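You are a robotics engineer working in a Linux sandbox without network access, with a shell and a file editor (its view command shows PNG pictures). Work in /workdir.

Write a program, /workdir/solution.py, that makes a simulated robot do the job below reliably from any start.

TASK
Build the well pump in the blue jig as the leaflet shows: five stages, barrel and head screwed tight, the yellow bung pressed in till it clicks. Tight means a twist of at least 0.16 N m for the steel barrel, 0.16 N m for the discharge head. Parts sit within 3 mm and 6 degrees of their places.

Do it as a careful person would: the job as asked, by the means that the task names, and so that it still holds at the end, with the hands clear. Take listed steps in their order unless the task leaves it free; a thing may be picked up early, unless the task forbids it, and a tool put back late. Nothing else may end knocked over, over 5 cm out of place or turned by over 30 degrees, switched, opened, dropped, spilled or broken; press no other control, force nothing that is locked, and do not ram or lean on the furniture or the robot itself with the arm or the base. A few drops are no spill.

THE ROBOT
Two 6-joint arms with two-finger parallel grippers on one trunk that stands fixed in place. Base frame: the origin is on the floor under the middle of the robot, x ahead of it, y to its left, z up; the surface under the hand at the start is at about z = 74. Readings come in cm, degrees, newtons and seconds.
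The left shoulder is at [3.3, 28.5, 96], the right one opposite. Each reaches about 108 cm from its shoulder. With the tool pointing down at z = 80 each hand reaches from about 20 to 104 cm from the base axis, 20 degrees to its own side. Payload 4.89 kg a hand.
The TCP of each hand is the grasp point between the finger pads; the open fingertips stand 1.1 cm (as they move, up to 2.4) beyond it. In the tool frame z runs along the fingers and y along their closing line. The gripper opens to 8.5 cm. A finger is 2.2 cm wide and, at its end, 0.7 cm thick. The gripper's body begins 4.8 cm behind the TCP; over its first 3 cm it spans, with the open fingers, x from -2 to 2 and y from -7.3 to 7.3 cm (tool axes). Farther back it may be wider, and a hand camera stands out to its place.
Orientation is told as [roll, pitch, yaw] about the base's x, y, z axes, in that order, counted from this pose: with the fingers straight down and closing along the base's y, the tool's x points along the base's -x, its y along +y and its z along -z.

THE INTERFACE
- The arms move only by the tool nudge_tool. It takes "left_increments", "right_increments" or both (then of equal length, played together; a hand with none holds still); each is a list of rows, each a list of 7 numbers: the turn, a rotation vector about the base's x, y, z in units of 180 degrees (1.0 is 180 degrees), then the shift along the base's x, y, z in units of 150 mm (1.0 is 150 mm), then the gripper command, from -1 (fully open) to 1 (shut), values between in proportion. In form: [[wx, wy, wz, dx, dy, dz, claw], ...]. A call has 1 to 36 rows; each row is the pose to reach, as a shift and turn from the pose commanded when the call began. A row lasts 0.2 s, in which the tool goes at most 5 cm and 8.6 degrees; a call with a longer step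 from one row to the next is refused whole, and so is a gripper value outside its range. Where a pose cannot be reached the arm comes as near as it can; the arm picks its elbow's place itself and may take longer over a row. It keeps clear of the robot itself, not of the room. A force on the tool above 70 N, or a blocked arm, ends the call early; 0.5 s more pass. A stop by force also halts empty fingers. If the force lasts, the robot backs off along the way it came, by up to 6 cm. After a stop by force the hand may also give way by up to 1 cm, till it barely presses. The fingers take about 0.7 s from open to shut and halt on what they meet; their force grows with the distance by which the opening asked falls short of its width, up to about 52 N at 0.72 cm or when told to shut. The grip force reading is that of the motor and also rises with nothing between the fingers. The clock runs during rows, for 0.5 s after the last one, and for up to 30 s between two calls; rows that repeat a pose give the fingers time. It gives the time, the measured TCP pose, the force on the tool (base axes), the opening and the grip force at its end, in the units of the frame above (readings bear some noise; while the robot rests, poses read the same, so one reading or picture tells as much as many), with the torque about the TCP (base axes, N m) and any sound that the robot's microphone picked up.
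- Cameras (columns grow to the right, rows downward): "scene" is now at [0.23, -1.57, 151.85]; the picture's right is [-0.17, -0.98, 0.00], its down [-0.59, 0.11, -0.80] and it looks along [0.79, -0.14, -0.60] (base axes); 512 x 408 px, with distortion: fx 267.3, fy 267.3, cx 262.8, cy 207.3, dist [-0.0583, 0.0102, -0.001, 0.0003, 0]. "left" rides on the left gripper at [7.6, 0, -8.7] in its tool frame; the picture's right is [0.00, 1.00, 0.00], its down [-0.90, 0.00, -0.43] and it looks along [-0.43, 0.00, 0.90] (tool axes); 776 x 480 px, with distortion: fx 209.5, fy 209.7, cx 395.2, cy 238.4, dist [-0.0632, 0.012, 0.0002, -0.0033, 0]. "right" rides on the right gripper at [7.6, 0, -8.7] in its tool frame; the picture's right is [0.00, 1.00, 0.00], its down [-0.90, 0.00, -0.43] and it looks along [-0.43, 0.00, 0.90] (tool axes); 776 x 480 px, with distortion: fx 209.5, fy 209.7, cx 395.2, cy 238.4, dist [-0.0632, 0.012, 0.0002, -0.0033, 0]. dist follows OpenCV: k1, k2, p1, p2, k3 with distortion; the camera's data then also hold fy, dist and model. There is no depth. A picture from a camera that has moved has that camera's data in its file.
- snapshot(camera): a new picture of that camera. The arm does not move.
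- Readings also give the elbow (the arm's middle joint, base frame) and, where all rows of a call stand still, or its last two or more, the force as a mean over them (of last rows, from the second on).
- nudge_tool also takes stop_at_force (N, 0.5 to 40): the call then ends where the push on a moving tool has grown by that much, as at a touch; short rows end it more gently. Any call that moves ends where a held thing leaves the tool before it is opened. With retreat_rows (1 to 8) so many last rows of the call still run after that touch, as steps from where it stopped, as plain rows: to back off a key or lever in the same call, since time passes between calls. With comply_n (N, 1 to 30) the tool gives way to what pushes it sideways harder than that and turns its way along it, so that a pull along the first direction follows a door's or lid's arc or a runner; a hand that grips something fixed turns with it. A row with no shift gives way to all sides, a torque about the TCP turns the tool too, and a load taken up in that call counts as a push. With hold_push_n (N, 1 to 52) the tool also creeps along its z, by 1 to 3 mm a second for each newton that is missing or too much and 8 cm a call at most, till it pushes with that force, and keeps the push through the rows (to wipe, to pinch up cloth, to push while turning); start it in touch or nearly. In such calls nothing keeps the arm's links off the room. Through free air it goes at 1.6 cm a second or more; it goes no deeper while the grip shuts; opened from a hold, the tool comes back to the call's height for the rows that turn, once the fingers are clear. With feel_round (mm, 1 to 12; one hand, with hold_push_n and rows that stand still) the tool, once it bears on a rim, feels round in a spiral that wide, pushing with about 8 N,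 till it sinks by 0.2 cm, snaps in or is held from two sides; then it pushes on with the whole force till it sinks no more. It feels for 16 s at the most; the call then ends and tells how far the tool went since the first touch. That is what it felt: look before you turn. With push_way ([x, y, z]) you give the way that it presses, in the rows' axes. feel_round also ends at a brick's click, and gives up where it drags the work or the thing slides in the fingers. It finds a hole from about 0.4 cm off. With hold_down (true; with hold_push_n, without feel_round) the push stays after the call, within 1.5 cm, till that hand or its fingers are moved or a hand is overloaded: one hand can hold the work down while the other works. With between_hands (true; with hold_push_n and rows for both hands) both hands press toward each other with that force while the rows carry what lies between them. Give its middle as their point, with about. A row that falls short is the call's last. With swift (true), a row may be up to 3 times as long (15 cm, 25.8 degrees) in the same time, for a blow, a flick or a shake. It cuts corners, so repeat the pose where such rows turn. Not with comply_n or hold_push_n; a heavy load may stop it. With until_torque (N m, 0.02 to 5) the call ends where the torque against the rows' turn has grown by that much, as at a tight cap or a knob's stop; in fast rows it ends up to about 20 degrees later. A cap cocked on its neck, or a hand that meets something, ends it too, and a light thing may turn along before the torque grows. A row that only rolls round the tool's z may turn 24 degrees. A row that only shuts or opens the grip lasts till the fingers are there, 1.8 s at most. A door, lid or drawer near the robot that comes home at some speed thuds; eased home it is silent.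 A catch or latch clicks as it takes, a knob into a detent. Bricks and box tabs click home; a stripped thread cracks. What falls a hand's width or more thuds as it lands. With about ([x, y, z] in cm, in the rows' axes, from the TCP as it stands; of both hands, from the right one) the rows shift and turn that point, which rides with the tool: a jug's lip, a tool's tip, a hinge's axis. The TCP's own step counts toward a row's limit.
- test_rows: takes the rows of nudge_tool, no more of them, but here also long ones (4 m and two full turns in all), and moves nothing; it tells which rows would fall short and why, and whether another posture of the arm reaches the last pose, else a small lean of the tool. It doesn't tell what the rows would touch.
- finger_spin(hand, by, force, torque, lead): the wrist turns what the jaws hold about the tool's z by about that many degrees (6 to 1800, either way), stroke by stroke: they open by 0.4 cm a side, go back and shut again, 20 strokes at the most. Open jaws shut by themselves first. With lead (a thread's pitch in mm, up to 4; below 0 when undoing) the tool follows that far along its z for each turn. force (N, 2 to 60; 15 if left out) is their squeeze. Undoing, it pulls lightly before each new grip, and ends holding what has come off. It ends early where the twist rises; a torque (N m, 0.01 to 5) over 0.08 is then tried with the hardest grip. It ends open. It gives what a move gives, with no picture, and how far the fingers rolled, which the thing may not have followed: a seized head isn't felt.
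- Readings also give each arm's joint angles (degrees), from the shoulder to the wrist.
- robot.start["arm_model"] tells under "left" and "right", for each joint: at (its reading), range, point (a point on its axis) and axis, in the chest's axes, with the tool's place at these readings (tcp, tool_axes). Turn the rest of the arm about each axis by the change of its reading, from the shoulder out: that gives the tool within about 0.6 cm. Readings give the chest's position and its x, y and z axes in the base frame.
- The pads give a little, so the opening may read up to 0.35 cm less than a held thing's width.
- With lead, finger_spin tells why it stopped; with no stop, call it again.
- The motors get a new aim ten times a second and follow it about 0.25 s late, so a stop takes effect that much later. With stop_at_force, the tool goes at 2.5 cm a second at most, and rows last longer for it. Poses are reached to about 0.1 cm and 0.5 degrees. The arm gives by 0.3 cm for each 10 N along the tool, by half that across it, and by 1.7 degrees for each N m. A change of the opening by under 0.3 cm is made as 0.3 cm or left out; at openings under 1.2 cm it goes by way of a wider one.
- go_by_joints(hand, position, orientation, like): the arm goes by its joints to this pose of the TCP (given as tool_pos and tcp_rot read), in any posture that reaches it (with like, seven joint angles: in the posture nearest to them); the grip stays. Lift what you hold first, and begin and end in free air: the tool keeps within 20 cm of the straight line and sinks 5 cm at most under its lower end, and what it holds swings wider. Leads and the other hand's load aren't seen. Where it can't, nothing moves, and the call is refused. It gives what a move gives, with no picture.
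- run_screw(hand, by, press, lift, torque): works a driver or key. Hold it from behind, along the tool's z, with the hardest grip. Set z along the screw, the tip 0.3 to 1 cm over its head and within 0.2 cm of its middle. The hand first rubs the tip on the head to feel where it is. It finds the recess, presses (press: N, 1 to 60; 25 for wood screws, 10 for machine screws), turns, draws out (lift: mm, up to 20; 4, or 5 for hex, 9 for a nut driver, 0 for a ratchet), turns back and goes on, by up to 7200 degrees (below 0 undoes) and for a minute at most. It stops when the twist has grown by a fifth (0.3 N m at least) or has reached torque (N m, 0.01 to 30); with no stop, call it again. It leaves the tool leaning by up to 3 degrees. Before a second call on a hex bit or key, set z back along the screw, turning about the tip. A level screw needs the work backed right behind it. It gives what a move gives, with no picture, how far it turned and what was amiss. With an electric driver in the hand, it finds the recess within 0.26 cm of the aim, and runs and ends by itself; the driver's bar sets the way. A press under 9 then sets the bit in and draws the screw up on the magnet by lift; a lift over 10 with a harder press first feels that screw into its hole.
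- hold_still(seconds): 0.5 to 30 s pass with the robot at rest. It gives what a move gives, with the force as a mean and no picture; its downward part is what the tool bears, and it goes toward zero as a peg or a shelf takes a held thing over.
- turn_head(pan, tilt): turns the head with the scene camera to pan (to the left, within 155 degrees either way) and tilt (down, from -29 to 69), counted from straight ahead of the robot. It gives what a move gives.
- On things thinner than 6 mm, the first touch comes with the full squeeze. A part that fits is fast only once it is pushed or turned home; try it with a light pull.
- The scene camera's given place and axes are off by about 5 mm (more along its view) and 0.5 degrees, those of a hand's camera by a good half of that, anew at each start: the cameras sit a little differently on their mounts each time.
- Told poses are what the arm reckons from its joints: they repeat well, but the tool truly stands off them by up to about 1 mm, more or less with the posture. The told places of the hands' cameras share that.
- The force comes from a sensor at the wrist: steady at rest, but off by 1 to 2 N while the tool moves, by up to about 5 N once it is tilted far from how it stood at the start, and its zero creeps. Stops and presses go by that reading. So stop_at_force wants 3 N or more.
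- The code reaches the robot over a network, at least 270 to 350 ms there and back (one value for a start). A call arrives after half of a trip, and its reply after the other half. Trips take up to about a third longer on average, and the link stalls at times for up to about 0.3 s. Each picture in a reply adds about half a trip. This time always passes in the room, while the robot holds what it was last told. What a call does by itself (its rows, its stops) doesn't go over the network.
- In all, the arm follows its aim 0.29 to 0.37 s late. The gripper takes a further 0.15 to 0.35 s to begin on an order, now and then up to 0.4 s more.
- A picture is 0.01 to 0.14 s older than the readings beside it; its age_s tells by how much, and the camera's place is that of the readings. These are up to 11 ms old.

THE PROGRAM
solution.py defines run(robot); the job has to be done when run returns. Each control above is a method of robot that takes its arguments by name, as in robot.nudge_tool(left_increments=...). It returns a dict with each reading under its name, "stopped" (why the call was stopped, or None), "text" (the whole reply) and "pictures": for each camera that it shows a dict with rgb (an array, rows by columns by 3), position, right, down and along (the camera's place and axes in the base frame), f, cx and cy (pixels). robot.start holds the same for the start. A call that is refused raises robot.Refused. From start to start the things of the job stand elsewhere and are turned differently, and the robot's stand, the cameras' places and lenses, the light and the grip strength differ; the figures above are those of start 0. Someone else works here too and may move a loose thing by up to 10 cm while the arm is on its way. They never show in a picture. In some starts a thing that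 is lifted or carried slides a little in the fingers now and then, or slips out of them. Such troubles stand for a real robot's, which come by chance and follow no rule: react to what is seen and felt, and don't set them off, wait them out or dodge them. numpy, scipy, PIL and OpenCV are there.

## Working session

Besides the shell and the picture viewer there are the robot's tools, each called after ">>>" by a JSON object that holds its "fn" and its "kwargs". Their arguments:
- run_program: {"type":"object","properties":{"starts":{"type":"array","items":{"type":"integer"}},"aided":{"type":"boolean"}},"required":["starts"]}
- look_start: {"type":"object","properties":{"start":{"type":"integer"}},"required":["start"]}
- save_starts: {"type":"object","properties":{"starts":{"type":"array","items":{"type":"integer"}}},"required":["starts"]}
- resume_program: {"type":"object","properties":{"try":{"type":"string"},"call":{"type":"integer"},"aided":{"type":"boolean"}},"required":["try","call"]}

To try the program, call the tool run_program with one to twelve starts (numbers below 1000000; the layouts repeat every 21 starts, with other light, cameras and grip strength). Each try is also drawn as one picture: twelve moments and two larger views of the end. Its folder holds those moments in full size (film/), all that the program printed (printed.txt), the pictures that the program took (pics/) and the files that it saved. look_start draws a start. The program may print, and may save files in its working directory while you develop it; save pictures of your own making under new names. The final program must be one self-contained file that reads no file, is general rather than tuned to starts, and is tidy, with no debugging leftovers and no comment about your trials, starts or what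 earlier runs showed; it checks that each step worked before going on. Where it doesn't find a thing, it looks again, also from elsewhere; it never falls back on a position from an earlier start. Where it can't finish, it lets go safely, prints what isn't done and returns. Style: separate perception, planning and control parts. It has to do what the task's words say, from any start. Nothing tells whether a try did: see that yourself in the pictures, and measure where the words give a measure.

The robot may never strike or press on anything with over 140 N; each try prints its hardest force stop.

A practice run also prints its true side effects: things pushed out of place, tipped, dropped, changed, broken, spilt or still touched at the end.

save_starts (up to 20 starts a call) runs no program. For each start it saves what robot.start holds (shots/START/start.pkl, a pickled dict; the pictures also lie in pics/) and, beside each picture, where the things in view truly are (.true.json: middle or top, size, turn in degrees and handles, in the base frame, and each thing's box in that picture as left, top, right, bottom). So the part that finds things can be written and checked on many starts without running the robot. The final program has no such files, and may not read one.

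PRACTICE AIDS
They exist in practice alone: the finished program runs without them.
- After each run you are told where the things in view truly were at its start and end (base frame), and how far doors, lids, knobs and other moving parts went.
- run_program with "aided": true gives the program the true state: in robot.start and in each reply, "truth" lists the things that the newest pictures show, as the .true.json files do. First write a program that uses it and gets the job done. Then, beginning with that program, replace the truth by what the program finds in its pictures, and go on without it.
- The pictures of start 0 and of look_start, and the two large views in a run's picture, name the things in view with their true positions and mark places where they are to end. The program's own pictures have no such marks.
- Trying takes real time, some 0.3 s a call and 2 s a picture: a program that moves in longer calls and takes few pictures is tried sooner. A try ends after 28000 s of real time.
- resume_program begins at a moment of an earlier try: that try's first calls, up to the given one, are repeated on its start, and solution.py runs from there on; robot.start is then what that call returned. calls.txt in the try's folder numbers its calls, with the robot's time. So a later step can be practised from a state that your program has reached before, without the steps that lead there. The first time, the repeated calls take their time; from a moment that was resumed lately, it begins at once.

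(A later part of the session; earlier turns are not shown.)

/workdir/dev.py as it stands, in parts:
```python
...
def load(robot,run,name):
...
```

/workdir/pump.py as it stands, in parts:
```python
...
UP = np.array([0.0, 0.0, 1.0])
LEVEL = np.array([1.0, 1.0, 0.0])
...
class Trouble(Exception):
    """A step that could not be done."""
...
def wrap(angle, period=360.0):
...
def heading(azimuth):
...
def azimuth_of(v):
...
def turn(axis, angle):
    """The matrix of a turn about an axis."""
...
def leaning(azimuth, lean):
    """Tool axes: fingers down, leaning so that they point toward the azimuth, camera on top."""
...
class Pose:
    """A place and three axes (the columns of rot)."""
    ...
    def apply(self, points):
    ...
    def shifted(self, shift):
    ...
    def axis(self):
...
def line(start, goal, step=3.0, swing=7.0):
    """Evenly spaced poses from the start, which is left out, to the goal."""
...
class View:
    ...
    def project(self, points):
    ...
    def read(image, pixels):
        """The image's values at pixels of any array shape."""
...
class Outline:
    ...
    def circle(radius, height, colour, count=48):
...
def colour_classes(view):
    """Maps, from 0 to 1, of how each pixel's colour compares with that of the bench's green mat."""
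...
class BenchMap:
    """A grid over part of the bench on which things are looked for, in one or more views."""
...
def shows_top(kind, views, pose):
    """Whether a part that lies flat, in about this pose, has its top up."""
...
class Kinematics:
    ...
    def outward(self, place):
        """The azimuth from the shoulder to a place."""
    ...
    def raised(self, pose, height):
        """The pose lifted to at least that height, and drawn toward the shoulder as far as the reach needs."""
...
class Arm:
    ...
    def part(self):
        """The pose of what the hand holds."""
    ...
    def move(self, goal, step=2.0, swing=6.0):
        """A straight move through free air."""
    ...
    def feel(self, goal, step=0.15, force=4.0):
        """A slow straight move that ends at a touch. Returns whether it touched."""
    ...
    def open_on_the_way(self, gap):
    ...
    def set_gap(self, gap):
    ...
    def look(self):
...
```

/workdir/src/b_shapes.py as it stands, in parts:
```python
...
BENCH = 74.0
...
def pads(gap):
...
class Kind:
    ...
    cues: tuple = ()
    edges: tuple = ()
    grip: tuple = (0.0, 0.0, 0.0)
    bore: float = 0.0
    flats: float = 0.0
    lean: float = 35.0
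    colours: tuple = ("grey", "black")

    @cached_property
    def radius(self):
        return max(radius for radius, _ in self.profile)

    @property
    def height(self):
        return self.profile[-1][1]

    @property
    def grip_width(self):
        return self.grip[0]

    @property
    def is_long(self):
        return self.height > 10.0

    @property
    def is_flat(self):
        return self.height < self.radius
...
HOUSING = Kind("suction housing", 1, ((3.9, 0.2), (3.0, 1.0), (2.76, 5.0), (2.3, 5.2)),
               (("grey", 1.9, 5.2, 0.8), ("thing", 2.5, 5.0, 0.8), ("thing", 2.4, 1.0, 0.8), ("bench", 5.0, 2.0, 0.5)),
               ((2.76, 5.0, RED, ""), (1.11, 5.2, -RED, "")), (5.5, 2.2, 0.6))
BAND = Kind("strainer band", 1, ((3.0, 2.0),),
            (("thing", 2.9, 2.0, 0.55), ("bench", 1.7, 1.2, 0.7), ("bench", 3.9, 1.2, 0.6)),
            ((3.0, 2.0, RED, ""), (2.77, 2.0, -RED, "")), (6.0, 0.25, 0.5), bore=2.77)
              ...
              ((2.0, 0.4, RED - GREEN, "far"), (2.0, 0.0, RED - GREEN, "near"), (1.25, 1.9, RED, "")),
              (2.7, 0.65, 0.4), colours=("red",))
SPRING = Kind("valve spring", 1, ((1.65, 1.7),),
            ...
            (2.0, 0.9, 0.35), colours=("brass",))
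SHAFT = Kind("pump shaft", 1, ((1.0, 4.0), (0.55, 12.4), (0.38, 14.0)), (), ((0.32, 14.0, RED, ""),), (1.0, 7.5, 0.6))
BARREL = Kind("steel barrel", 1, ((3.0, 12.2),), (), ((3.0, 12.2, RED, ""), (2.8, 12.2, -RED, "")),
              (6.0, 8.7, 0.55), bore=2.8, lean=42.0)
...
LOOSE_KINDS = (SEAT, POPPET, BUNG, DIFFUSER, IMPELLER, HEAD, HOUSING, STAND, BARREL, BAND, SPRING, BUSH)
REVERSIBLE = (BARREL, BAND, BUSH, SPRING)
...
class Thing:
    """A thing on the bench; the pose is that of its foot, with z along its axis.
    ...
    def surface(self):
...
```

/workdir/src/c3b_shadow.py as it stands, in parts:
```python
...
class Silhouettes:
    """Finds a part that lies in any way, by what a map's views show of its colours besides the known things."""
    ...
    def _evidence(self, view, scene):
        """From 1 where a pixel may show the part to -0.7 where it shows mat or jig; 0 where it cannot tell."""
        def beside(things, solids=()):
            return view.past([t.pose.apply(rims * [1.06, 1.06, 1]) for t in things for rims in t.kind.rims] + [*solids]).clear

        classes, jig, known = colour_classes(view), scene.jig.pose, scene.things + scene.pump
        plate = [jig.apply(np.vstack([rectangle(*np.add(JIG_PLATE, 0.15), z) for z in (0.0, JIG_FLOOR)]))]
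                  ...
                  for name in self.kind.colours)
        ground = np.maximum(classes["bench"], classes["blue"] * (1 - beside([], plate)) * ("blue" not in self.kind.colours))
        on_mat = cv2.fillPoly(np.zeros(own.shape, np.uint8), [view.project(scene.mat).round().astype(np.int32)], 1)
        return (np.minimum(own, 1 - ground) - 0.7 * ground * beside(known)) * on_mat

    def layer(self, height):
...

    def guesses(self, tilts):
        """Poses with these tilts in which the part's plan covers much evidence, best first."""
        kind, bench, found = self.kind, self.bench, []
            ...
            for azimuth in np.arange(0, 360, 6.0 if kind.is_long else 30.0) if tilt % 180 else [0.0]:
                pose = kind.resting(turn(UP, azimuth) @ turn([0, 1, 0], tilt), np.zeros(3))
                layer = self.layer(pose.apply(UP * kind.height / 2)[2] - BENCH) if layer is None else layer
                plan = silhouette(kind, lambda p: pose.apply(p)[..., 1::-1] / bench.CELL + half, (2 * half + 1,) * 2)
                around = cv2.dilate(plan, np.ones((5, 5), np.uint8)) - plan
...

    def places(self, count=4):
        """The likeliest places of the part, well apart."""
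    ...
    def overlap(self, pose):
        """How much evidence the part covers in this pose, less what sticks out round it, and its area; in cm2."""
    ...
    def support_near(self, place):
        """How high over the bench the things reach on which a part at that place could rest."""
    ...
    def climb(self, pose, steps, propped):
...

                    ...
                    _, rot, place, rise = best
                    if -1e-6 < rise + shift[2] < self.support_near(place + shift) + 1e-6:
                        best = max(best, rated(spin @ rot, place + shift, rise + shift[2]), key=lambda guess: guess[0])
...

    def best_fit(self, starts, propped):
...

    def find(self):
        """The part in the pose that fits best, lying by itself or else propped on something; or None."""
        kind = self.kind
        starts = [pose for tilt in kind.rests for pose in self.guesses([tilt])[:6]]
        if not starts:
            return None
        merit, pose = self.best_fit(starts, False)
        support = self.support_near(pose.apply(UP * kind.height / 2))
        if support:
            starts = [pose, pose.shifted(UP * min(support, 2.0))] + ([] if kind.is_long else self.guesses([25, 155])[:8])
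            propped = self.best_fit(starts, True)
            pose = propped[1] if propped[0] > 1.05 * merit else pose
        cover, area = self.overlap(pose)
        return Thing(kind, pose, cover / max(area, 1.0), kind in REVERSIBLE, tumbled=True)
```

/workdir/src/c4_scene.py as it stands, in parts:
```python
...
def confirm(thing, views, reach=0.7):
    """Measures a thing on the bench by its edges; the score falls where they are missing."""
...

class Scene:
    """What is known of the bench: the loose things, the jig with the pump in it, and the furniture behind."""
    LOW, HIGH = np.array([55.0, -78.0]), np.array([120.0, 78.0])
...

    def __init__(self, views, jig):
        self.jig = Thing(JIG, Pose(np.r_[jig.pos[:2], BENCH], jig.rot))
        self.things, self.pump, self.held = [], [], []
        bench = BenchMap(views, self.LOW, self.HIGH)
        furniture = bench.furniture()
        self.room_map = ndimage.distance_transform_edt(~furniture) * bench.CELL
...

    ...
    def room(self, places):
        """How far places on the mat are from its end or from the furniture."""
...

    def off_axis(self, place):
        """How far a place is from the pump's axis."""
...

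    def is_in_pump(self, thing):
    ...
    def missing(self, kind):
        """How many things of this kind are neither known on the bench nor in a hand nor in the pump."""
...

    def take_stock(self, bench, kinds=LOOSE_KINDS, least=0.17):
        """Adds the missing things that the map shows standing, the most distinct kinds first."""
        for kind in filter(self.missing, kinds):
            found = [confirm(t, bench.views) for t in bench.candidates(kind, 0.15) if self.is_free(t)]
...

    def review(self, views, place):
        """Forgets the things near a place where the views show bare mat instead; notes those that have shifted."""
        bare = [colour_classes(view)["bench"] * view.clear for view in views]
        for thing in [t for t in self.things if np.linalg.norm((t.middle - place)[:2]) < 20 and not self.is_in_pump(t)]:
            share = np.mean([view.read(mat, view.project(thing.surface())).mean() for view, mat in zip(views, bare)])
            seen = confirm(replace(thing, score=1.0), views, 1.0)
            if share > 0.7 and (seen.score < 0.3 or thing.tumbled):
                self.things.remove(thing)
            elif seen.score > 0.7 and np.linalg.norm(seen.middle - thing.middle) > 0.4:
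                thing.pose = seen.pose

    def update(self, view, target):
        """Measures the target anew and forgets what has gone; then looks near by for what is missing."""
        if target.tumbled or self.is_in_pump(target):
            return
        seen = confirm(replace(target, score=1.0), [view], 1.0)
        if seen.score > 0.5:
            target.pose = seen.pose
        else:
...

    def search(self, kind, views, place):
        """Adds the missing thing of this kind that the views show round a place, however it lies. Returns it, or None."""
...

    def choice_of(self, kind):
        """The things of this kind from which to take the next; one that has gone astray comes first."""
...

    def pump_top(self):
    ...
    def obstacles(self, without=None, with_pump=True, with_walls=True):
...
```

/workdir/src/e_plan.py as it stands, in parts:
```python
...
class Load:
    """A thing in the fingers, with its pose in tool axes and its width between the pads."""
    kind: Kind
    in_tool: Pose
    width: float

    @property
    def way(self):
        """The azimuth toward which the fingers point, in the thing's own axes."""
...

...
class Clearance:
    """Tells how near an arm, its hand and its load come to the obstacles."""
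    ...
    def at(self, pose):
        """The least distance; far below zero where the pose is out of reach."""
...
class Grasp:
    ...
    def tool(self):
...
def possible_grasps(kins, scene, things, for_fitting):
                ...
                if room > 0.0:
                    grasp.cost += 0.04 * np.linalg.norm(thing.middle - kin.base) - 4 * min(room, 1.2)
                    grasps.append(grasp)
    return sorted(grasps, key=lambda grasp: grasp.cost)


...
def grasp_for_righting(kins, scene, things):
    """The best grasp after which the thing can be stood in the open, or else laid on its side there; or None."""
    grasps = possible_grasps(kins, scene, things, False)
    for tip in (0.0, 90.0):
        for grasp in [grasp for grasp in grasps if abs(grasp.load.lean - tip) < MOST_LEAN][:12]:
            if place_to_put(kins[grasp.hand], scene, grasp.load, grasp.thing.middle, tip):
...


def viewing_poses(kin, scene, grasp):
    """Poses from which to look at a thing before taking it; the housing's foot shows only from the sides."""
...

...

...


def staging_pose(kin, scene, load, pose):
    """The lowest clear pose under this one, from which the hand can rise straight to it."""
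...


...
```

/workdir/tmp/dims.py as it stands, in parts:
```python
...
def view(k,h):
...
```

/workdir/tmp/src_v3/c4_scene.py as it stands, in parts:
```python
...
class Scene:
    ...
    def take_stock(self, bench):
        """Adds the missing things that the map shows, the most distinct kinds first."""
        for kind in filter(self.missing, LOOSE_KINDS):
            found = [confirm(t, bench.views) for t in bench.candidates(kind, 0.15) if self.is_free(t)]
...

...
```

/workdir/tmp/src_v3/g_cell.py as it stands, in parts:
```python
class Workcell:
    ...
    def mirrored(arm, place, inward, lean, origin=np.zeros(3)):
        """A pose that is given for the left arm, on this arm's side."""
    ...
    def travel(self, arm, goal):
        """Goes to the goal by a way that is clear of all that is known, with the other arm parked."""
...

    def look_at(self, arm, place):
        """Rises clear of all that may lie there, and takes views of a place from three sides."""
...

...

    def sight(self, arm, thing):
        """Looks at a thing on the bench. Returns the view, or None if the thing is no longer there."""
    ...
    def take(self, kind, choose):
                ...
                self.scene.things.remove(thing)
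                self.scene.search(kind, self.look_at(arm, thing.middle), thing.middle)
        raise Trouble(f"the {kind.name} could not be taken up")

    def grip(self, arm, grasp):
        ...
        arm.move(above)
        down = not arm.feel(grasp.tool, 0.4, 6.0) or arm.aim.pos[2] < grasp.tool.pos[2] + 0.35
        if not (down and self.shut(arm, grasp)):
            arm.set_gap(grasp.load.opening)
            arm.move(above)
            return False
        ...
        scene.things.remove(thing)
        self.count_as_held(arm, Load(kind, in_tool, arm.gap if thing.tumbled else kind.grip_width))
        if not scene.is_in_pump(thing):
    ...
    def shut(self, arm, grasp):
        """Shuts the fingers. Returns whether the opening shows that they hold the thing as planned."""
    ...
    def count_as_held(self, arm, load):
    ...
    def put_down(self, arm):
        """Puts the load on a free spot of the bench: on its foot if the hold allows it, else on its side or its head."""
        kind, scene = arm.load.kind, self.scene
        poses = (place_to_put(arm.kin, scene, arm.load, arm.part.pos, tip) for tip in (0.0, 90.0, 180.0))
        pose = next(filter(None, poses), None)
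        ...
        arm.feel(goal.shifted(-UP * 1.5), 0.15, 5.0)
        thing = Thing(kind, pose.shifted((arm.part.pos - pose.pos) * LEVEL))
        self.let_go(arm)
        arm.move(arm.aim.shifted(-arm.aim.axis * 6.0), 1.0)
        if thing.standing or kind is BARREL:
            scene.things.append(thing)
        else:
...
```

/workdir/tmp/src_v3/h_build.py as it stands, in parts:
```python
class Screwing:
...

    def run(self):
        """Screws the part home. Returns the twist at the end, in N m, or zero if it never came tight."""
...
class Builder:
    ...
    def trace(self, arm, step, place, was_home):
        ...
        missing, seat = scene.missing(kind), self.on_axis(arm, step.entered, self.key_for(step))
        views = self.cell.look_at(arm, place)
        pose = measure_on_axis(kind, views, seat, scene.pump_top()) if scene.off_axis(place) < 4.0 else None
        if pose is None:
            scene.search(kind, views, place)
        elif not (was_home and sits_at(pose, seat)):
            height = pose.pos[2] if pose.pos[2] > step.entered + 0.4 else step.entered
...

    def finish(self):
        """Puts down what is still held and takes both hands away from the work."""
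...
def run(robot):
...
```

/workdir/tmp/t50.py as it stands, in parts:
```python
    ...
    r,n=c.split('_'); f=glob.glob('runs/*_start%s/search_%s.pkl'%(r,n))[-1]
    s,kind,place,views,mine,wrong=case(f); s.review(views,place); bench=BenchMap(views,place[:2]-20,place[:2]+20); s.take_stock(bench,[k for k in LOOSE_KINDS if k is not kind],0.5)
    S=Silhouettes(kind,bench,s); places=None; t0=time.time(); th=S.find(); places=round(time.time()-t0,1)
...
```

View /workdir/tmp/a.png

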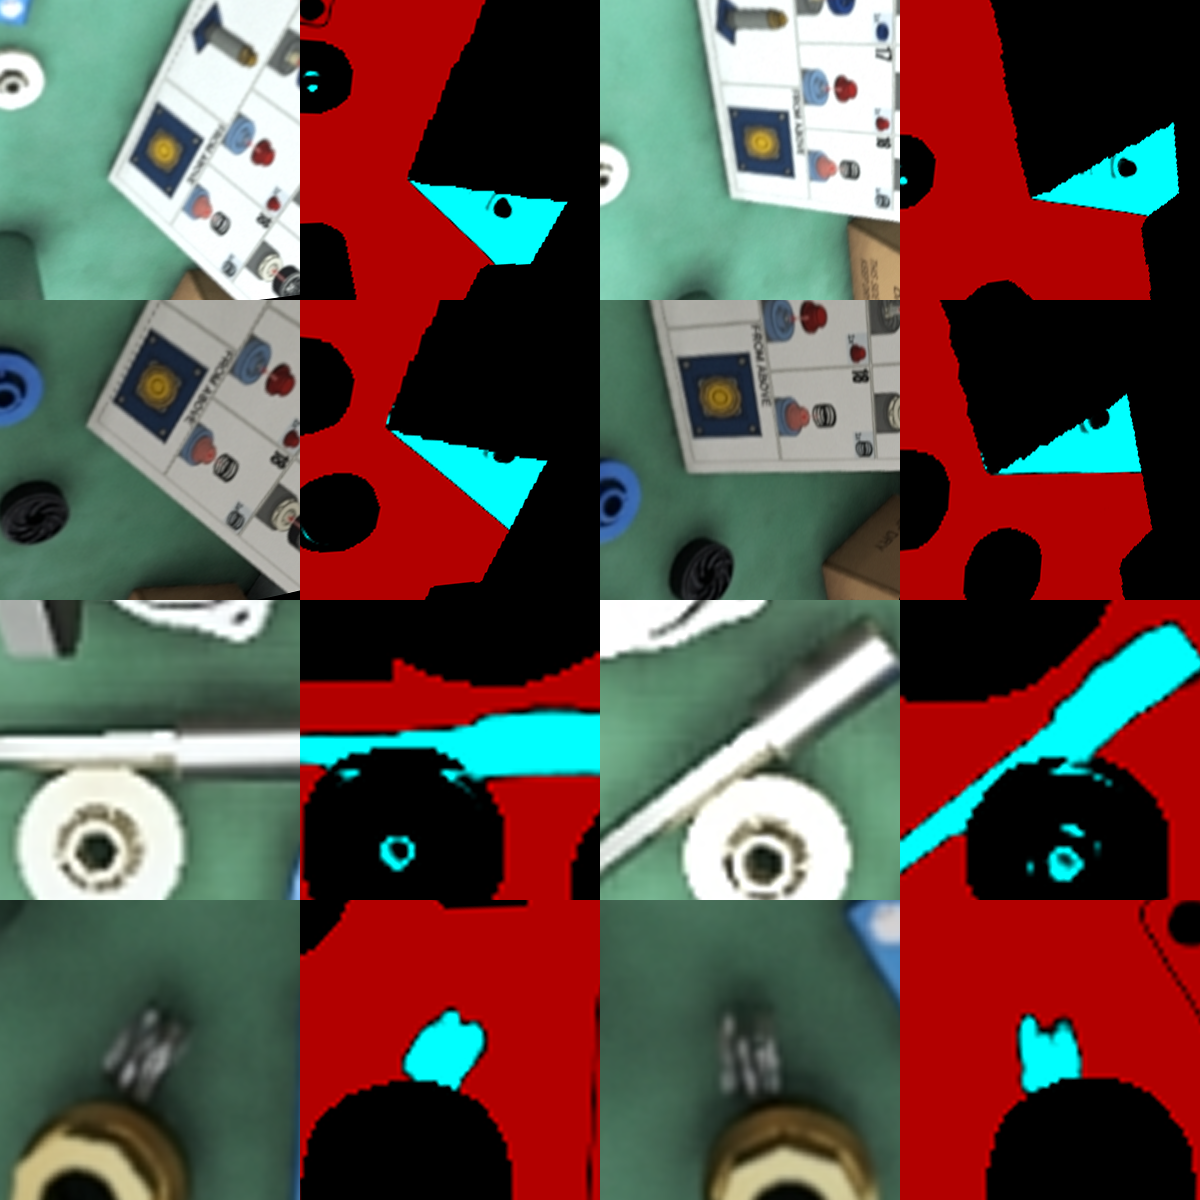

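```bash
cd /workdir; python3 - <<'P'
p='src/b_shapes.py'; s=open(p).read()
s=s.replace("((1.0, 4.0), (0.55, 12.4), (0.38, 14.0))","((0.82, 4.0), (0.54, 12.4), (0.38, 14.0))")
open(p,'w').write(s)
p='src/c3b_shadow.py'; s=open(p).read()
s=s.replace('''        on_mat = cv2.fillPoly(np.zeros(own.shape, np.uint8), [view.project(scene.mat).round().astype(np.int32)], 1)
        return (np.minimum(own, 1 - ground) - 0.7 * ground * beside(known)) * on_mat
''','''        return (np.minimum(own, 1 - ground) - 0.7 * ground * beside(known)) * scene.mat_in(view)
''')
open(p,'w').write(s)
p='src/c4_scene.py'; s=open(p).read()
s=s.replace('''    def off_axis(self, place):''','''    def mat_in(self, view):
        """A mask of the pixels that look at the mat and not at the furniture on it."""
        mask = cv2.fillPoly(np.zeros(view.clear.shape, np.uint8), [view.project(self.mat).round().astype(np.int32)], 1)
        for pixel, distance in zip(view.project(self.walls), np.linalg.norm(self.walls - view.camera.pos, axis=1)):
            cv2.circle(mask, (int(pixel[0]), int(pixel[1])), math.ceil(1.8 * view.focal[0] / distance), 0, -1)
        return mask

    def off_axis(self, place):''')
open(p,'w').write(s)

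p='src/e_plan.py'; s=open(p).read()
a=s.index("def viewing_poses("); b=s.index("def staging_pose(")
s=s[:a]+'''def viewpoint(clearance, place, swing, back):
    """A clear pose with the fingertips about that far back from a place, swung inward from the line to the shoulder."""
    kin, options = clearance.kin, []
    for higher, farther, turned in itertools.product((0, 4, 8, 14), (0, 4), (0, 15, -15, 30, -30)):
        azimuth = kin.outward(place) + kin.inward * max(swing + turned, 16)
        pose = kin.raised(Pose(place + UP * higher - heading(azimuth) * (back + farther), leaning(azimuth, 35.0)), 0.0)
        options.append((clearance.at(pose), pose))
        if options[-1][0] > 2.0:
            break
    return max(options, key=lambda option: option[0])[1]


def viewing_poses(kin, scene, grasp):
    """Poses from which to look at a thing before taking it; the housing's foot shows only from the sides."""
    thing, clearance = grasp.thing, Clearance(kin, scene.obstacles(), grasp.load.opening)
    top = thing.middle * LEVEL + UP * thing.top
    wished = np.clip(wrap(kin.inward * (azimuth_of(grasp.tool.axis) - kin.outward(top))), 18, 80)
    if thing.kind is HOUSING:
        return [viewpoint(clearance, top + UP * 5.0, swing, 8.0) for swing in (wished + (45 if wished < 40 else -30), wished)]
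    return [viewpoint(clearance, top + UP * (4.5 if top[2] > BENCH + 10 else 9.0), wished, 3.0)]


'''+s[b:]
s=s.replace('''                    grasp.cost += 0.04 * np.linalg.norm(thing.middle - kin.base) - 4 * min(room, 1.2)
''','''                    grasp.cost += 0.04 * np.linalg.norm(thing.middle - kin.base) - 4 * min(room, 1.2)
                    grasp.cost += 2.0 * sum(len(line(grasp.tool, tool, 2.5, 20.0)) == 1 for tool in scene.missed)
''')
open(p,'w').write(s)
p='src/c4_scene.py'; s=open(p).read()
s=s.replace('''        self.things, self.pump, self.held = [], [], []
''','''        self.things, self.pump, self.held = [], [], []
        self.missed = []  # tool poses at which a grip has failed
''')
open(p,'w').write(s)

p='src/g_cell.py'; s=open(p).read()
a=s.index("    def look_at("); b=s.index("    def sight(")
s=s[:a]+'''    def look_from(self, arm, place, swings, back):
        """Takes views from several sides, with the fingertips at the place's height and that far back from it."""
        clearance, views = Clearance(arm.kin, self.scene.obstacles(), arm.gap), []
        for swing in swings:
            pose = viewpoint(clearance, place, swing, back)
            if clearance.at(pose) > 1.0:
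                self.travel(arm, pose)
                views.append(arm.look())
        return views or [arm.look()]

    def overlook(self, arm, place):
        """Rises clear of all that may lie there, and takes views of a place from above."""
        top = max(self.scene.pump_top() + 4.0, BENCH + 17.0, place[2] + 2.0)
        self.travel(arm, arm.kin.raised(arm.aim, top))
        return self.look_from(arm, place * LEVEL + UP * top, (20.0, 55.0, 90.0), 7.0)

    def locate(self, arm, kind, place, views=None):
        """Looks round a place for a missing thing from above, and then again from close by. Returns whether it is there."""
        thing = self.scene.search(kind, views or self.overlook(arm, place), place)
        if thing is None:
            return False
        arm = min(self.arms.values(), key=lambda a: np.linalg.norm(thing.middle - a.kin.base) - 25.0 * (a is arm))
        views = self.look_from(arm, thing.middle * LEVEL + UP * (thing.top + 4.5), (105.0, 60.0, 16.0), 10.0)
        self.scene.things.remove(thing)
        return self.scene.search(kind, views, thing.middle) is not None

    def search_bench(self, kind):
        """Looks over the whole bench for a missing thing, and then closely at whatever may be it."""
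        views, scene = [], self.scene
        for arm in self.arms.values():
            arm.open_on_the_way(arm.FULL_GAP)
            for spot in self.SURVEY:
                self.travel(arm, arm.kin.raised(self.mirrored(arm, *spot), scene.pump_top() + 7))
                views.append(arm.look())
        bench = BenchMap(views, Scene.LOW, Scene.HIGH)
        scene.take_stock(bench)
        for place in () if scene.choice_of(kind) else Silhouettes(kind, bench, scene).places():
            if self.locate(self.arms["left" if place[1] > 0 else "right"], kind, place):
                break
        if not scene.choice_of(kind):
            raise Trouble(f"the {kind.name} was not found")

'''+s[b:]
s=s.replace('''                self.scene.search(kind, self.look_at(arm, thing.middle), thing.middle)
''','''                self.locate(arm, kind, thing.middle)
''')
s=s.replace('''            scene.search(kind, self.look_at(arm, thing.middle), thing.middle)
''','''            self.locate(arm, kind, thing.middle)
''')
s=s.replace('''        down = not arm.feel(grasp.tool, 0.4, 6.0) or arm.aim.pos[2] < grasp.tool.pos[2] + 0.35
        if not (down and self.shut(arm, grasp)):
''','''        arm.feel(grasp.tool, 0.4, 6.0)
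        if arm.aim.pos[2] > grasp.tool.pos[2] + (0.7 if thing.tumbled else 0.35) or not self.shut(arm, grasp):
            scene.missed.append(grasp.tool)
''')
s=s.replace('''        self.count_as_held(arm, Load(kind, in_tool, arm.gap if thing.tumbled else kind.grip_width))''','''        self.count_as_held(arm, Load(kind, in_tool, arm.gap if thing.tumbled else kind.grip_width, not thing.tumbled))''')
s=s.replace('''        thing = Thing(kind, pose.shifted((arm.part.pos - pose.pos) * LEVEL))
''','''        thing, measured = Thing(kind, pose.shifted((arm.part.pos - pose.pos) * LEVEL)), arm.load.measured
''')
s=s.replace('''        if thing.standing or kind is BARREL:
''','''        if measured and (thing.standing or kind is BARREL):
''')
open(p,'w').write(s)
p='src/e_plan.py'; s=open(p).read()
s=s.replace('''    """A thing in the fingers, with its pose in tool axes and its width between the pads."""
    kind: Kind
    in_tool: Pose
    width: float
''','''    """A thing in the fingers, with its pose in tool axes, measured or only guessed, and its width between the pads."""
    kind: Kind
    in_tool: Pose
    width: float
    measured: bool = True
''')
open(p,'w').write(s)
p='src/h_build.py'; s=open(p).read()
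s=s.replace("self.cell.look_at(arm, place)","self.cell.overlook(arm, place)")
s=s.replace("            scene.search(kind, views, place)\n","            self.cell.locate(arm, kind, place, views)\n")
open(p,'w').write(s)
P
./build.sh; python3 tmp/t50.py 42_193 45_368 45_387 44_926 48_587 47_330 48_212 51_277 47_566 47_598 46_174 49_574 49_952
```

```text
42_193 pump shaft 0.6 (array([71.258, -1.632, 74.728]), 92.0, np.float64(0.6379140782543243)) [([71.5, -1.5, 74.8], 93)]
45_368 pump shaft 0.5 (array([76.712, 11.452, 74.728]), 92.0, np.float64(0.5298876587101445)) [([76.7, 11.5, 74.8], 93)]
45_387 pump shaft 0.5 (array([76.724, 11.424, 74.728]), 92.0, np.float64(0.5129709285302629)) [([76.7, 11.5, 74.8], 93)]
44_926 pump shaft 0.5 (array([77.435,  1.504, 74.728]), 92.0, np.float64(0.6885872065883939)) [([77.1, 1.6, 75.5], 99)]
48_587 strainer band 0.9 (array([87.808, -1.758, 76.014]), 158.5918827091265, np.float64(0.2346967651147042)) [([82.9, -15.1, 76.0], 22)]
47_330 valve poppet 0.6 (array([98.241, 21.42 , 74.95 ]), 0.0, np.float64(0.3113623238968009)) [([97.8, 20.9, 75.6], 117)]
48_212 valve spring 0.7 (array([75.47 , -6.648, 75.65 ]), 90.0, np.float64(0.5148773429681555)) [([75.8, -6.1, 75.6], 90)]
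51_277 suction housing 0.8 (array([82.74 , 14.874, 77.26 ]), 103.0, np.float64(0.22039876688842824)) [([82.8, 8.3, 77.4], 19)]
47_566 strainer band 0.9 (array([83.294, 10.361, 77.   ]), 90.0, np.float64(0.6933258379296864)) [([83.7, -10.8, 76.2], 25)]
47_598 pump shaft 0.5 (array([78.886, -3.013, 74.728]), 92.0, np.float64(0.4882566819500891)) [([87.3, 11.2, 75.3], 88)]
46_174 diffuser 0.3 (array([76.026, -2.39 , 74.975]), 0.0, np.float64(0.7963082204414043)) [([70.1, -8.6, 77.0], 94)]
49_574 valve spring 0.8 (array([71.863, -5.089, 75.784]), 46.91487665179783, np.float64(0.4189946299452789)) [([78.6, 11.2, 75.7], 90)]
49_952 strainer band 0.9 (array([74.563, -0.794, 77.   ]), 90.0, np.float64(0.4165928674598147)) [([83.8, -3.4, 76.8], 173)]
```

```bash
cd /workdir; python3 tmp/t50.py 48_587 49_952 47_330 51_277 46_174 49_574 >/dev/null; grep -h "INJECTED\|SEARCH" runs/020_start46/log.txt | head -3 | cut -c1-250
```

```text
INJECTED diffuser [84.06 -0.47 91.25] tilt 0
SEARCH 143 diffuser 0s [('diffuser', array([ 77.37, -14.71,  74.97]), 0, 106, 0.27, False)] [([77.4, -14.6, 75.0], -33.0, 180, 74.0)]
INJECTED diffuser [84.09 -0.52 91.22] tilt 0
```

View /workdir/tmp/a.png

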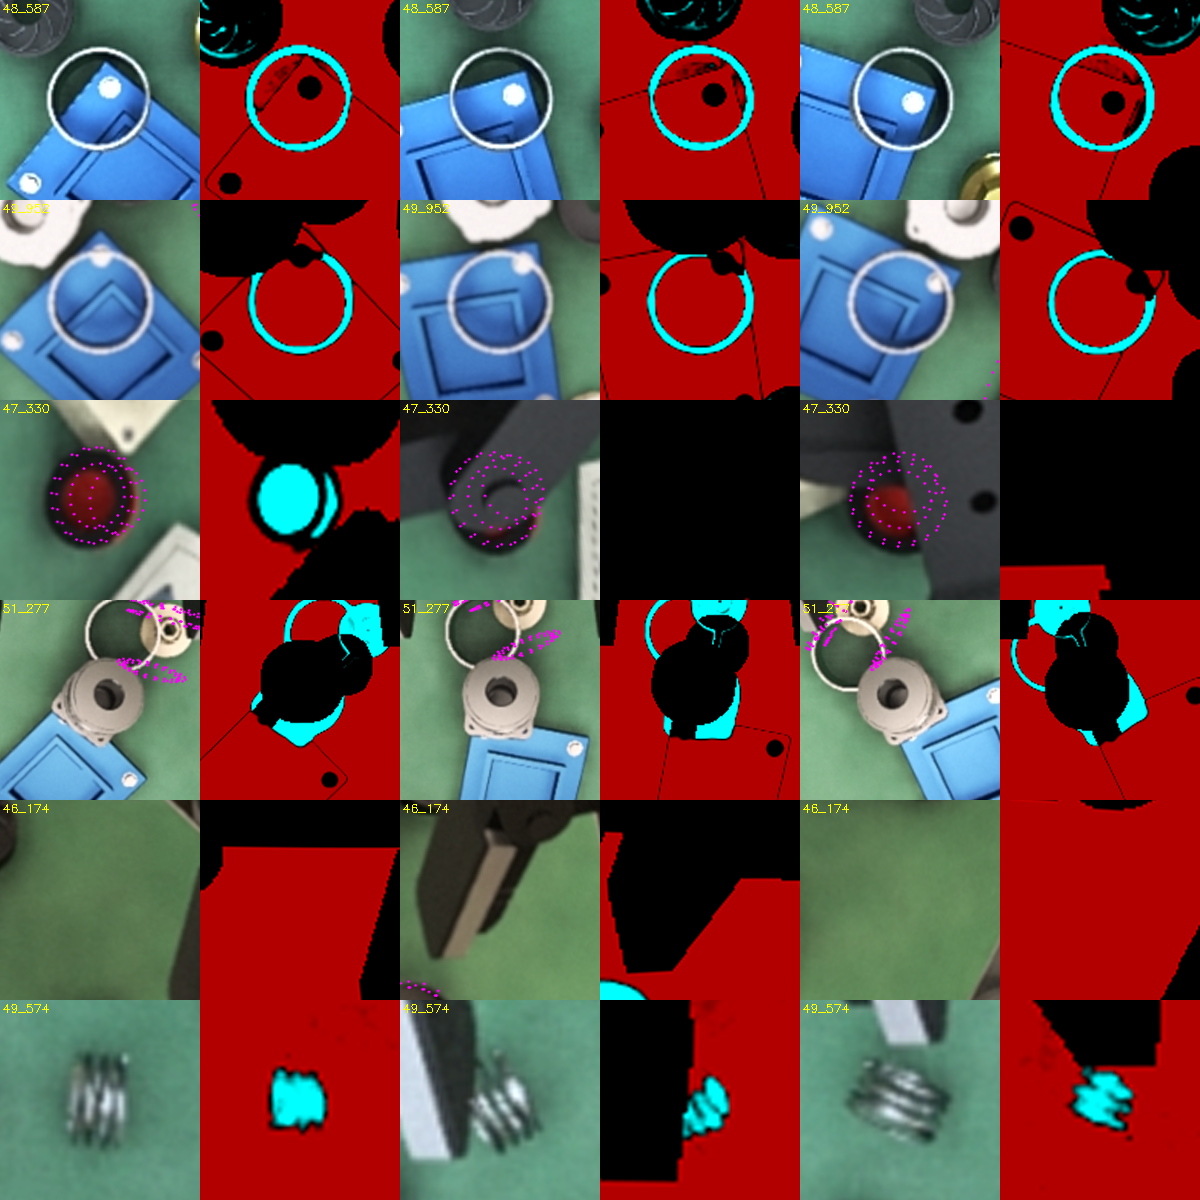

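```bash
cd /workdir; python3 - <<'P'
p='src/b_shapes.py'; s=open(p).read()
s=s.replace('colours=("red",)','colours=("red", "black")')
s=s.replace('''    @cached_property
    def rims(self):''','''    @property
    def tips(self):
        """The tilts at which it may be put down, best first; a flat part settles on its foot from a slant."""
        return (0.0, 30.0, 55.0, 90.0, 180.0) if self.is_flat else (0.0, 90.0, 180.0)

    @cached_property
    def rims(self):''')
open(p,'w').write(s)
p='src/e_plan.py'; s=open(p).read()
s=s.replace('''    for tip in (0.0, 90.0):
''','''    for tip in things[0].kind.tips[:-1]:
''')
s=s.replace("The best grasp after which the thing can be stood in the open, or else laid on its side there; or None.","The best grasp after which the thing can be stood in the open, or else be put down nearer to that; or None.")
open(p,'w').write(s)
p='src/g_cell.py'; s=open(p).read()
s=s.replace("for tip in (0.0, 90.0, 180.0))","for tip in kind.tips)")
s=s.replace("return self.scene.search(kind, views, thing.middle) is not None","return self.scene.search(kind, views, thing.middle, 9.0) is not None")
open(p,'w').write(s)
p='src/c3b_shadow.py'; s=open(p).read()
s=s.replace('''        return (np.minimum(own, 1 - ground) - 0.7 * ground * beside(known)) * scene.mat_in(view)
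''','''        against = 0.2 if self.kind is BAND else 0.7  # the band's inner wall mirrors the mat
        return (np.minimum(own, 1 - ground) - against * ground * beside(known)) * scene.mat_in(view)
''')
s=s.replace("From 1 where a pixel may show the part to -0.7 where it shows mat or jig; 0 where it cannot tell.","Up to 1 where a pixel may show the part, below 0 where it shows mat or jig, 0 where it cannot tell.")
s=s.replace('''    def guesses(self, tilts):
        """Poses with these tilts in which''','''    def guesses(self, tilts, rise=0.0):
        """Poses with these tilts, that high over the bench, in which''')
s=s.replace('''turn([0, 1, 0], tilt), np.zeros(3))
                layer = self.layer(pose.apply(UP * kind.height / 2)[2] - BENCH) if layer is None else layer
''','''turn([0, 1, 0], tilt), np.zeros(3)).shifted(UP * rise)
                if layer is None:
                    layer = self.layer(pose.apply(UP * kind.height / 2)[2] - BENCH + (0.7 if kind is BAND else 0.0))
''')
a=s.index("    def find(self):")
s=s[:a]+'''    def find(self):
        """The part in the pose that fits best, lying by itself or else propped on something; or None."""
        kind = self.kind
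        starts = [pose for tilt in kind.rests for pose in self.guesses([tilt])[:6]]
        if not starts:
            return None
        merit, pose = self.best_fit(starts, False)
        starts = [pose, *self.guesses(kind.rests, 1.8)[:4], *self.guesses([] if kind.is_long else [25, 155])[:8]]
        starts = [start for start in starts if self.support_near(start.apply(UP * kind.height / 2))]
        if starts:
            propped = self.best_fit(starts, True)
            pose = propped[1] if propped[0] > 1.05 * merit else pose
        cover, area = self.overlap(pose)
        return Thing(kind, pose, cover / max(area, 1.0), kind in REVERSIBLE, tumbled=True)
'''
s=s.replace('''                    if -1e-6 < rise + shift[2] < self.support_near(place + shift) + 1e-6:''','''                    if -1e-6 < rise + shift[2] < max(self.support_near(place + shift), rise) + 1e-6:''')
open(p,'w').write(s)

p='src/c4_scene.py'; s=open(p).read()
a=s.index("    def review("); b=s.index("    def update(")
s=s[:a]+'''    def review(self, views, place):
        """Checks the things near a place: notes shifts, and forgets those in whose stead there is bare mat.

        Returns the others that are not seen as they were.
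        """
        bare, doubtful = [colour_classes(view)["bench"] * view.clear for view in views], []
        for thing in [t for t in self.things if np.linalg.norm((t.middle - place)[:2]) < 20 and not self.is_in_pump(t)]:
            share = np.mean([view.read(mat, view.project(thing.surface())).mean() for view, mat in zip(views, bare)])
            seen = confirm(replace(thing, score=1.0), views, 1.0)
            if share > 0.7 and (seen.score < 0.3 or thing.tumbled):
                self.things.remove(thing)
            elif seen.score < 0.3:
                doubtful.append(thing)
            elif seen.score > 0.7 and np.linalg.norm(seen.middle - thing.middle) > 0.4:
                thing.pose = seen.pose
        return doubtful

'''+s[b:]
a=s.index("    def search("); b=s.index("    def choice_of(")
s=s[:a]+'''    def search(self, kind, views, place, reach=20.0):
        """Adds the missing thing of this kind that lies round a place, and the neighbours that it has knocked aside.

        Returns the thing, or None.
        """
        bench, before = BenchMap(views, place[:2] - reach, place[:2] + reach), list(self.things)
        doubtful = [thing for thing in self.review(views, place) if thing.kind is not kind]
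        gone = [thing for thing in before if thing not in self.things]
        self.things = [thing for thing in self.things if thing not in doubtful]
        self.take_stock(bench, 0.5)
        for thing in doubtful:
            self.things += [thing] * (self.missing(thing.kind) > 0)
        found = [thing for thing in self.things if thing.kind is kind and thing not in before]
        if self.missing(kind) and len(found) <= sum(thing.kind is kind for thing in gone):
            found += self.add_tumbled(kind, bench, 0.3)
        for thing in gone:
            if thing.kind is not kind and self.missing(thing.kind):
                self.add_tumbled(thing.kind, bench, 0.6)
        for thing in found:
            settle_side(thing, views)
        return found[-1] if found else None

    def add_tumbled(self, kind, bench, least):
        """Adds a thing of this kind that the map shows lying in any way. Returns it in a list, which may be empty."""
        thing = Silhouettes(kind, bench, self).find()
        found = [thing] if thing and thing.score > least and self.room(thing.middle) > 0.5 else []
        self.things += found
        return found

'''+s[b:]
s=s.replace("def take_stock(self, bench, kinds=LOOSE_KINDS, least=0.17):","def take_stock(self, bench, least=0.17):").replace("filter(self.missing, kinds)","filter(self.missing, LOOSE_KINDS)")
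s=s.replace('''class Scene:
''','''def settle_side(thing, views):
    """Decides which end of a fallen thing is up where its silhouette hardly tells; a propped disc counts as face up."""
    kind = thing.kind
    face_up = thing.pose if thing.pose.axis[2] > 0 else thing.pose @ kind.flip
    if kind in REVERSIBLE or (kind.is_flat and face_up.tilt < 45.0):
        thing.pose = face_up
    if kind not in REVERSIBLE and not kind.is_long and face_up.tilt < 1.0 and face_up.pos[2] < BENCH + 0.05:
        thing.pose = face_up if shows_top(kind, views, face_up) else face_up @ kind.flip
        thing.tumbled |= thing.pose.axis[2] < 0


class Scene:
''')
open(p,'w').write(s)

p='src/h_build.py'; s=open(p).read()
a=s.index("    def finish("); b=s.index("def run(")
s=s[:a]+'''    def empty_hand(self, arm):
        """Puts down what the hand holds, or leaves it where it is if it is in the pump."""
        if arm.load and (self.scene.off_axis(arm.part.pos) > 1.2 or arm.part.pos[2] > self.scene.pump_top()):
            self.cell.put_down(arm)
        elif arm.claw > 0.99:
            arm.load = None
            arm.set_gap(arm.gap + 1.5)
            arm.move(arm.aim.shifted(-arm.aim.axis * 7.0), 1.0)

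    def finish(self):
        """Takes both hands, empty, away from the work."""
        for action, arm in itertools.product((self.empty_hand, self.cell.park), self.cell.arms.values()):
            try:
                if self.scene:
                    action(arm)
            except (Trouble, arm.robot.Refused) as trouble:
                arm.load = None
                print(f"While clearing the {arm.hand} hand: {trouble}.")


'''+s[b:]
open(p,'w').write(s)
P
./build.sh; sed -i 's/s.take_stock(bench,\[k for k in LOOSE_KINDS if k is not kind\],0.5)/pass/' tmp/t50.py
(OMP_NUM_THREADS=1 python3 tmp/t49.py 0 2 > tmp/s0.txt 2>&1 & OMP_NUM_THREADS=1 python3 tmp/t49.py 1 2 > tmp/s1.txt 2>&1; wait); cat tmp/s0.txt tmp/s1.txt | sed 's/array(//; s/\]), /] /' | sort -t_ -k1,1n -k2,2n > tmp/s.txt; cat > tmp/bad.py <<'P'
import re
good=0
for l in open('/workdir/tmp/s.txt'):
    m=re.search(r"est \(\[.*?\] (\d+), ([\d.]+), '(.)'\) true \(\[.*?\], (\d+), .*err ([\d.]+)",l)
    if m:
        a,b=int(m[1]),int(m[4]); rev=any(w in l for w in ('band','bush','spring','barrel'))
        if float(m[5])<0.6 and (abs(a-b)<13 or rev and abs(180-a-b)<13): good+=1; continue
    if 'true None' in l: continue
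    d=re.search(r"'d(\d+)'",l)
    if d and int(d[1])>17: continue
    print(l.rstrip()[:150])
print(good)
P
python3 tmp/bad.py
```

```text
42_291 impeller w2 1s est ([76.6,  4.1, 74.8] 180, 0.89, 'T') true ([80.1, 3.0, 92.1], 0, 'd5') err 17.7
42_574 ner band w2 3s est ([90.7,  8.1, 77.5] 26, 0.78, 'T') true ([81.1, -26.0, 75.0], 0, 'd12') err 35.5
43_542 mp shaft w2 1s est ([67.1, -4.9, 74.7] 92, 0.4, 'T') true ([45.9, 9.7, 0.8], 93, 'd14') err 78.3
43_573 lve seat w2 0s est ([82.6, 13.2, 75. ] 0, 0.96, 'S') true ([82.6, 13.2, 75.7], 16, 'd3') err 0.7
43_699 diffuser w3 1s est ([85.5, -5.2, 75. ] 180, 0.7, 'T') true ([85.4, -5.1, 75.0], 0, 'd3') err 0.2
43_730 ner band w3 2s est ([87.6, -5.9, 77.2] 71, 0.78, 'T') true ([78.9, -14.7, 76.9], 90, 'd15') err 12.4
43_775 diffuser w3 0s est ([ 83.5, -21.5,  75. ] 180, 0.8, 'T') true ([83.4, -21.4, 75.0], 0, 'd9') err 0.1
44_391 mp shaft w0 1s est ([84.5,  4.8, 81. ] 0, 0.35, 'T') true ([84.5, 4.9, 82.0], 0, 'd1') err 1.0
44_423 diffuser w1 1s est ([ 80.4, -18.8,  75. ] 180, 0.58, 'T') true ([80.5, -18.5, 76.0], 24, 'd13') err 1.1
44_488 l barrel w3 2s est ([ 79.2, -21.8,  77. ] 90, 0.85, 'T') true ([78.7, -22.0, 78.9], 90, 'd3') err 2.0
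44_506 l barrel w1 3s est ([ 79.4, -22. ,  77. ] 90, 0.86, 'T') true ([78.7, -22.0, 78.9], 90, 'd1') err 2.0
44_524 l barrel w1 2s est ([ 79.4, -22. ,  77. ] 90, 0.86, 'T') true ([78.7, -22.0, 78.9], 90, 'd1') err 2.0
44_542 l barrel w1 2s est ([ 79.4, -22. ,  77. ] 90, 0.86, 'T') true ([78.8, -22.0, 78.9], 90, 'd1') err 2.0
44_610 e poppet w1 1s est ([81.6,  9.5, 76.2] 30, 0.88, 'T') true ([81.8, 9.1, 74.9], 0, 'd10') err 1.4
44_738 impeller w1 1s est ([75.2, 10.5, 74.8] 180, 0.77, 'T') true ([74.8, 10.3, 75.0], 156, 'd10') err 0.5
44_926 mp shaft w1 1s est ([77.4,  1.5, 74.7] 92, 0.69, 'T') true ([77.1, 1.6, 75.5], 99, 'd1') err 0.8
44_964 nze bush w3 1s est ([73.6, -5.4, 75. ] 47, 0.53, 'T') true ([79.9, 10.7, 74.7], 90, 'd3') err 17.3
44_994 lve seat w4 1s est ([85. , 10.3, 75. ] 180, 0.92, 'T') true ([85.2, 10.3, 76.1], 27, 'd5') err 1.1
45_466 ner band w0 3s est ([ 82.5, -10.3,  77.1] 79, 0.48, 'T') true ([82.2, -9.3, 82.2], 0, 'd0') err 5.2
45_664  housing w1 4s est ([82.2,  8.8, 76.6] 180, 0.73, 'T') true ([82.1, 9.2, 77.6], 5, 'd0') err 1.1
45_868 e poppet w2 1s est ([ 89.1, -14.8,  75. ] 180, 0.71, 'T') true ([89.3, -14.8, 75.2], 166, 'd11') err 0.3
46_174 diffuser w1 0s est ([76. , -2.4, 75. ] 180, 0.74, 'T') true ([70.1, -8.6, 77.0], 94, 'd16') err 8.8
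46_205 mp shaft w0 1s est ([89.8, 14.4, 74.7] 92, 0.84, 'T') true ([94.5, 30.0, 81.4], 0, 'd16') err 17.6
47_266 lve seat w0 0s est ([82.4,  9.4, 75. ] 0, 0.96, 'S') true ([82.4, 9.4, 75.0], 180, 'd0') err 0.0
47_566 ner band w3 2s est ([83.4, 10.5, 77. ] 90, 0.7, 'T') true ([83.7, -10.8, 76.2], 25, 'd2') err 21.3
47_598 mp shaft w4 2s est ([78.6, -3. , 74.7] 92, 0.46, 'T') true ([87.3, 11.2, 75.3], 88, 'd5') err 16.7
47_692 mp shaft w4 1s est ([87.2, 11. , 74.7] 92, 0.72, 'T') true ([87.3, 11.2, 75.3], 88, 'd9') err 0.6
47_756 impeller w4 1s est ([78.3, -9.7, 74.8] 180, 0.76, 'T') true ([82.5, 4.8, 76.5], 13, 'd1') err 15.2
47_774 impeller w5 1s est ([78.5, -8.6, 76.9] 28, 0.78, 'T') true ([82.5, 4.8, 76.5], 13, 'd5') err 14.0
47_812 impeller w5 1s est ([79.2, -8.8, 77.2] 39, 0.75, 'T') true ([82.4, 4.8, 76.5], 13, 'd5') err 14.0
47_831 impeller w1 2s est ([79.3, -7.9, 78. ] 16, 0.78, 'T') true ([82.4, 4.8, 76.5], 13, 'd16') err 13.1
47_900 nze bush w6 2s est ([99.5,  4.3, 75.1] 73, 0.84, 'T') true ([98.7, 4.6, 76.6], 0, 'd14') err 1.7
48_212 e spring w0 2s est ([75.5, -6.6, 75.6] 90, 0.51, 'T') true ([75.8, -6.1, 75.6], 90, 'd9') err 0.6
48_331 diffuser w2 0s est ([ 81.6, -21.7,  75. ] 180, 0.68, 'T') true ([81.6, -21.7, 75.0], 0, 'd3') err 0.0
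48_418 lve seat w3 1s est ([ 83.8, -20.3,  75. ] 180, 0.93, 'T') true ([84.1, -20.0, 76.1], 28, 'd5') err 1.2
48_446 lve seat w2 1s est None true ([83.6, 7.4, 72.7], 180, 'd5') err -1.0
48_618 diffuser w3 1s est ([ 80.7, -19.5,  75. ] 0, 0.53, 'T') true ([80.6, -19.9, 77.0], 1, 'd1') err 2.1
49_294 mp shaft w1 1s est None true ([82.2, 9.2, 81.0], 0, 'd0') err -1.0
49_314 mp shaft w1 1s est None true ([82.2, 9.2, 81.0], 0, 'd15') err -1.0
49_342 rge head w1 2s est None true ([68.3, -15.8, 2.9], 103, 'd6') err -1.0
49_362 rge head w2 1s est None true ([68.3, -15.8, 2.9], 103, 'd17') err -1.0
49_401 rge head w0 1s est None true ([68.3, -15.8, 2.9], 103, 'd12') err -1.0
49_514 rge head w0 1s est None true ([68.3, -15.8, 2.9], 103, 'd12') err -1.0
49_574 e spring w3 2s est ([71.9, -5.1, 75.8] 47, 0.42, 'T') true ([78.6, 11.2, 75.7], 90, 'd9') err 17.6
49_612 e spring w3 2s est ([71.9,  4.3, 75.6] 90, 0.64, 'T') true ([78.6, 11.2, 75.7], 90, 'd9') err 9.7
49_650 e spring w3 2s est ([72. ,  4.3, 75.6] 90, 0.64, 'T') true ([78.6, 11.2, 75.7], 90, 'd8') err 9.6
49_670 e spring w2 2s est ([68.8,  1.3, 75.6] 90, 0.52, 'T') true ([78.6, 11.2, 75.7], 90, 'd6') err 13.9
49_753 nze bush w2 1s est ([68.8,  0.2, 75. ] 67, 0.53, 'T') true ([86.1, 16.5, 74.7], 90, 'd13') err 23.8
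49_813 diffuser w0 0s est ([77.4, -7.9, 75. ] 180, 0.58, 'T') true ([77.5, -8.1, 75.6], 165, 'd5') err 0.7
49_952 ner band w1 1s est ([74.6, -0.8, 77. ] 90, 0.42, 'T') true ([83.8, -3.4, 76.8], 173, 'd2') err 9.5
49_971 ner band w1 2s est ([84.5, -3.7, 75.9] 18, 0.32, 'T') true ([83.8, -3.4, 76.8], 173, 'd14') err 1.1
50_355 lve seat w0 1s est ([84.1, 14.6, 75. ] 180, 0.89, 'T') true ([84.3, 14.6, 75.9], 19, 'd3') err 0.9
50_403 nze bush w0 0s est ([100.6,  15.6,  74.7] 0, 0.67, 'S') true ([81.8, 14.0, 85.8], 0, 'd0') err 21.9
50_491 diffuser w0 1s est ([ 82. , -27.7,  75. ] 0, 0.79, 'S') true ([79.7, -31.1, 75.0], 0, 'd13') err 4.1
50_607  housing w1 0s est ([82.4, 18.4, 76.6] 0, 0.97, 'S') true ([76.1, 17.6, 76.6], 0, 'd7') err 6.4
51_277  housing w2 1s est ([82.8,  9. , 76.6] 180, 0.64, 'T') true ([82.8, 8.3, 77.4], 19, 'd2') err 1.1
51_342 mp shaft w3 2s est None true ([82.2, 9.3, 86.3], 0, 'd0') err -1.0
56
```

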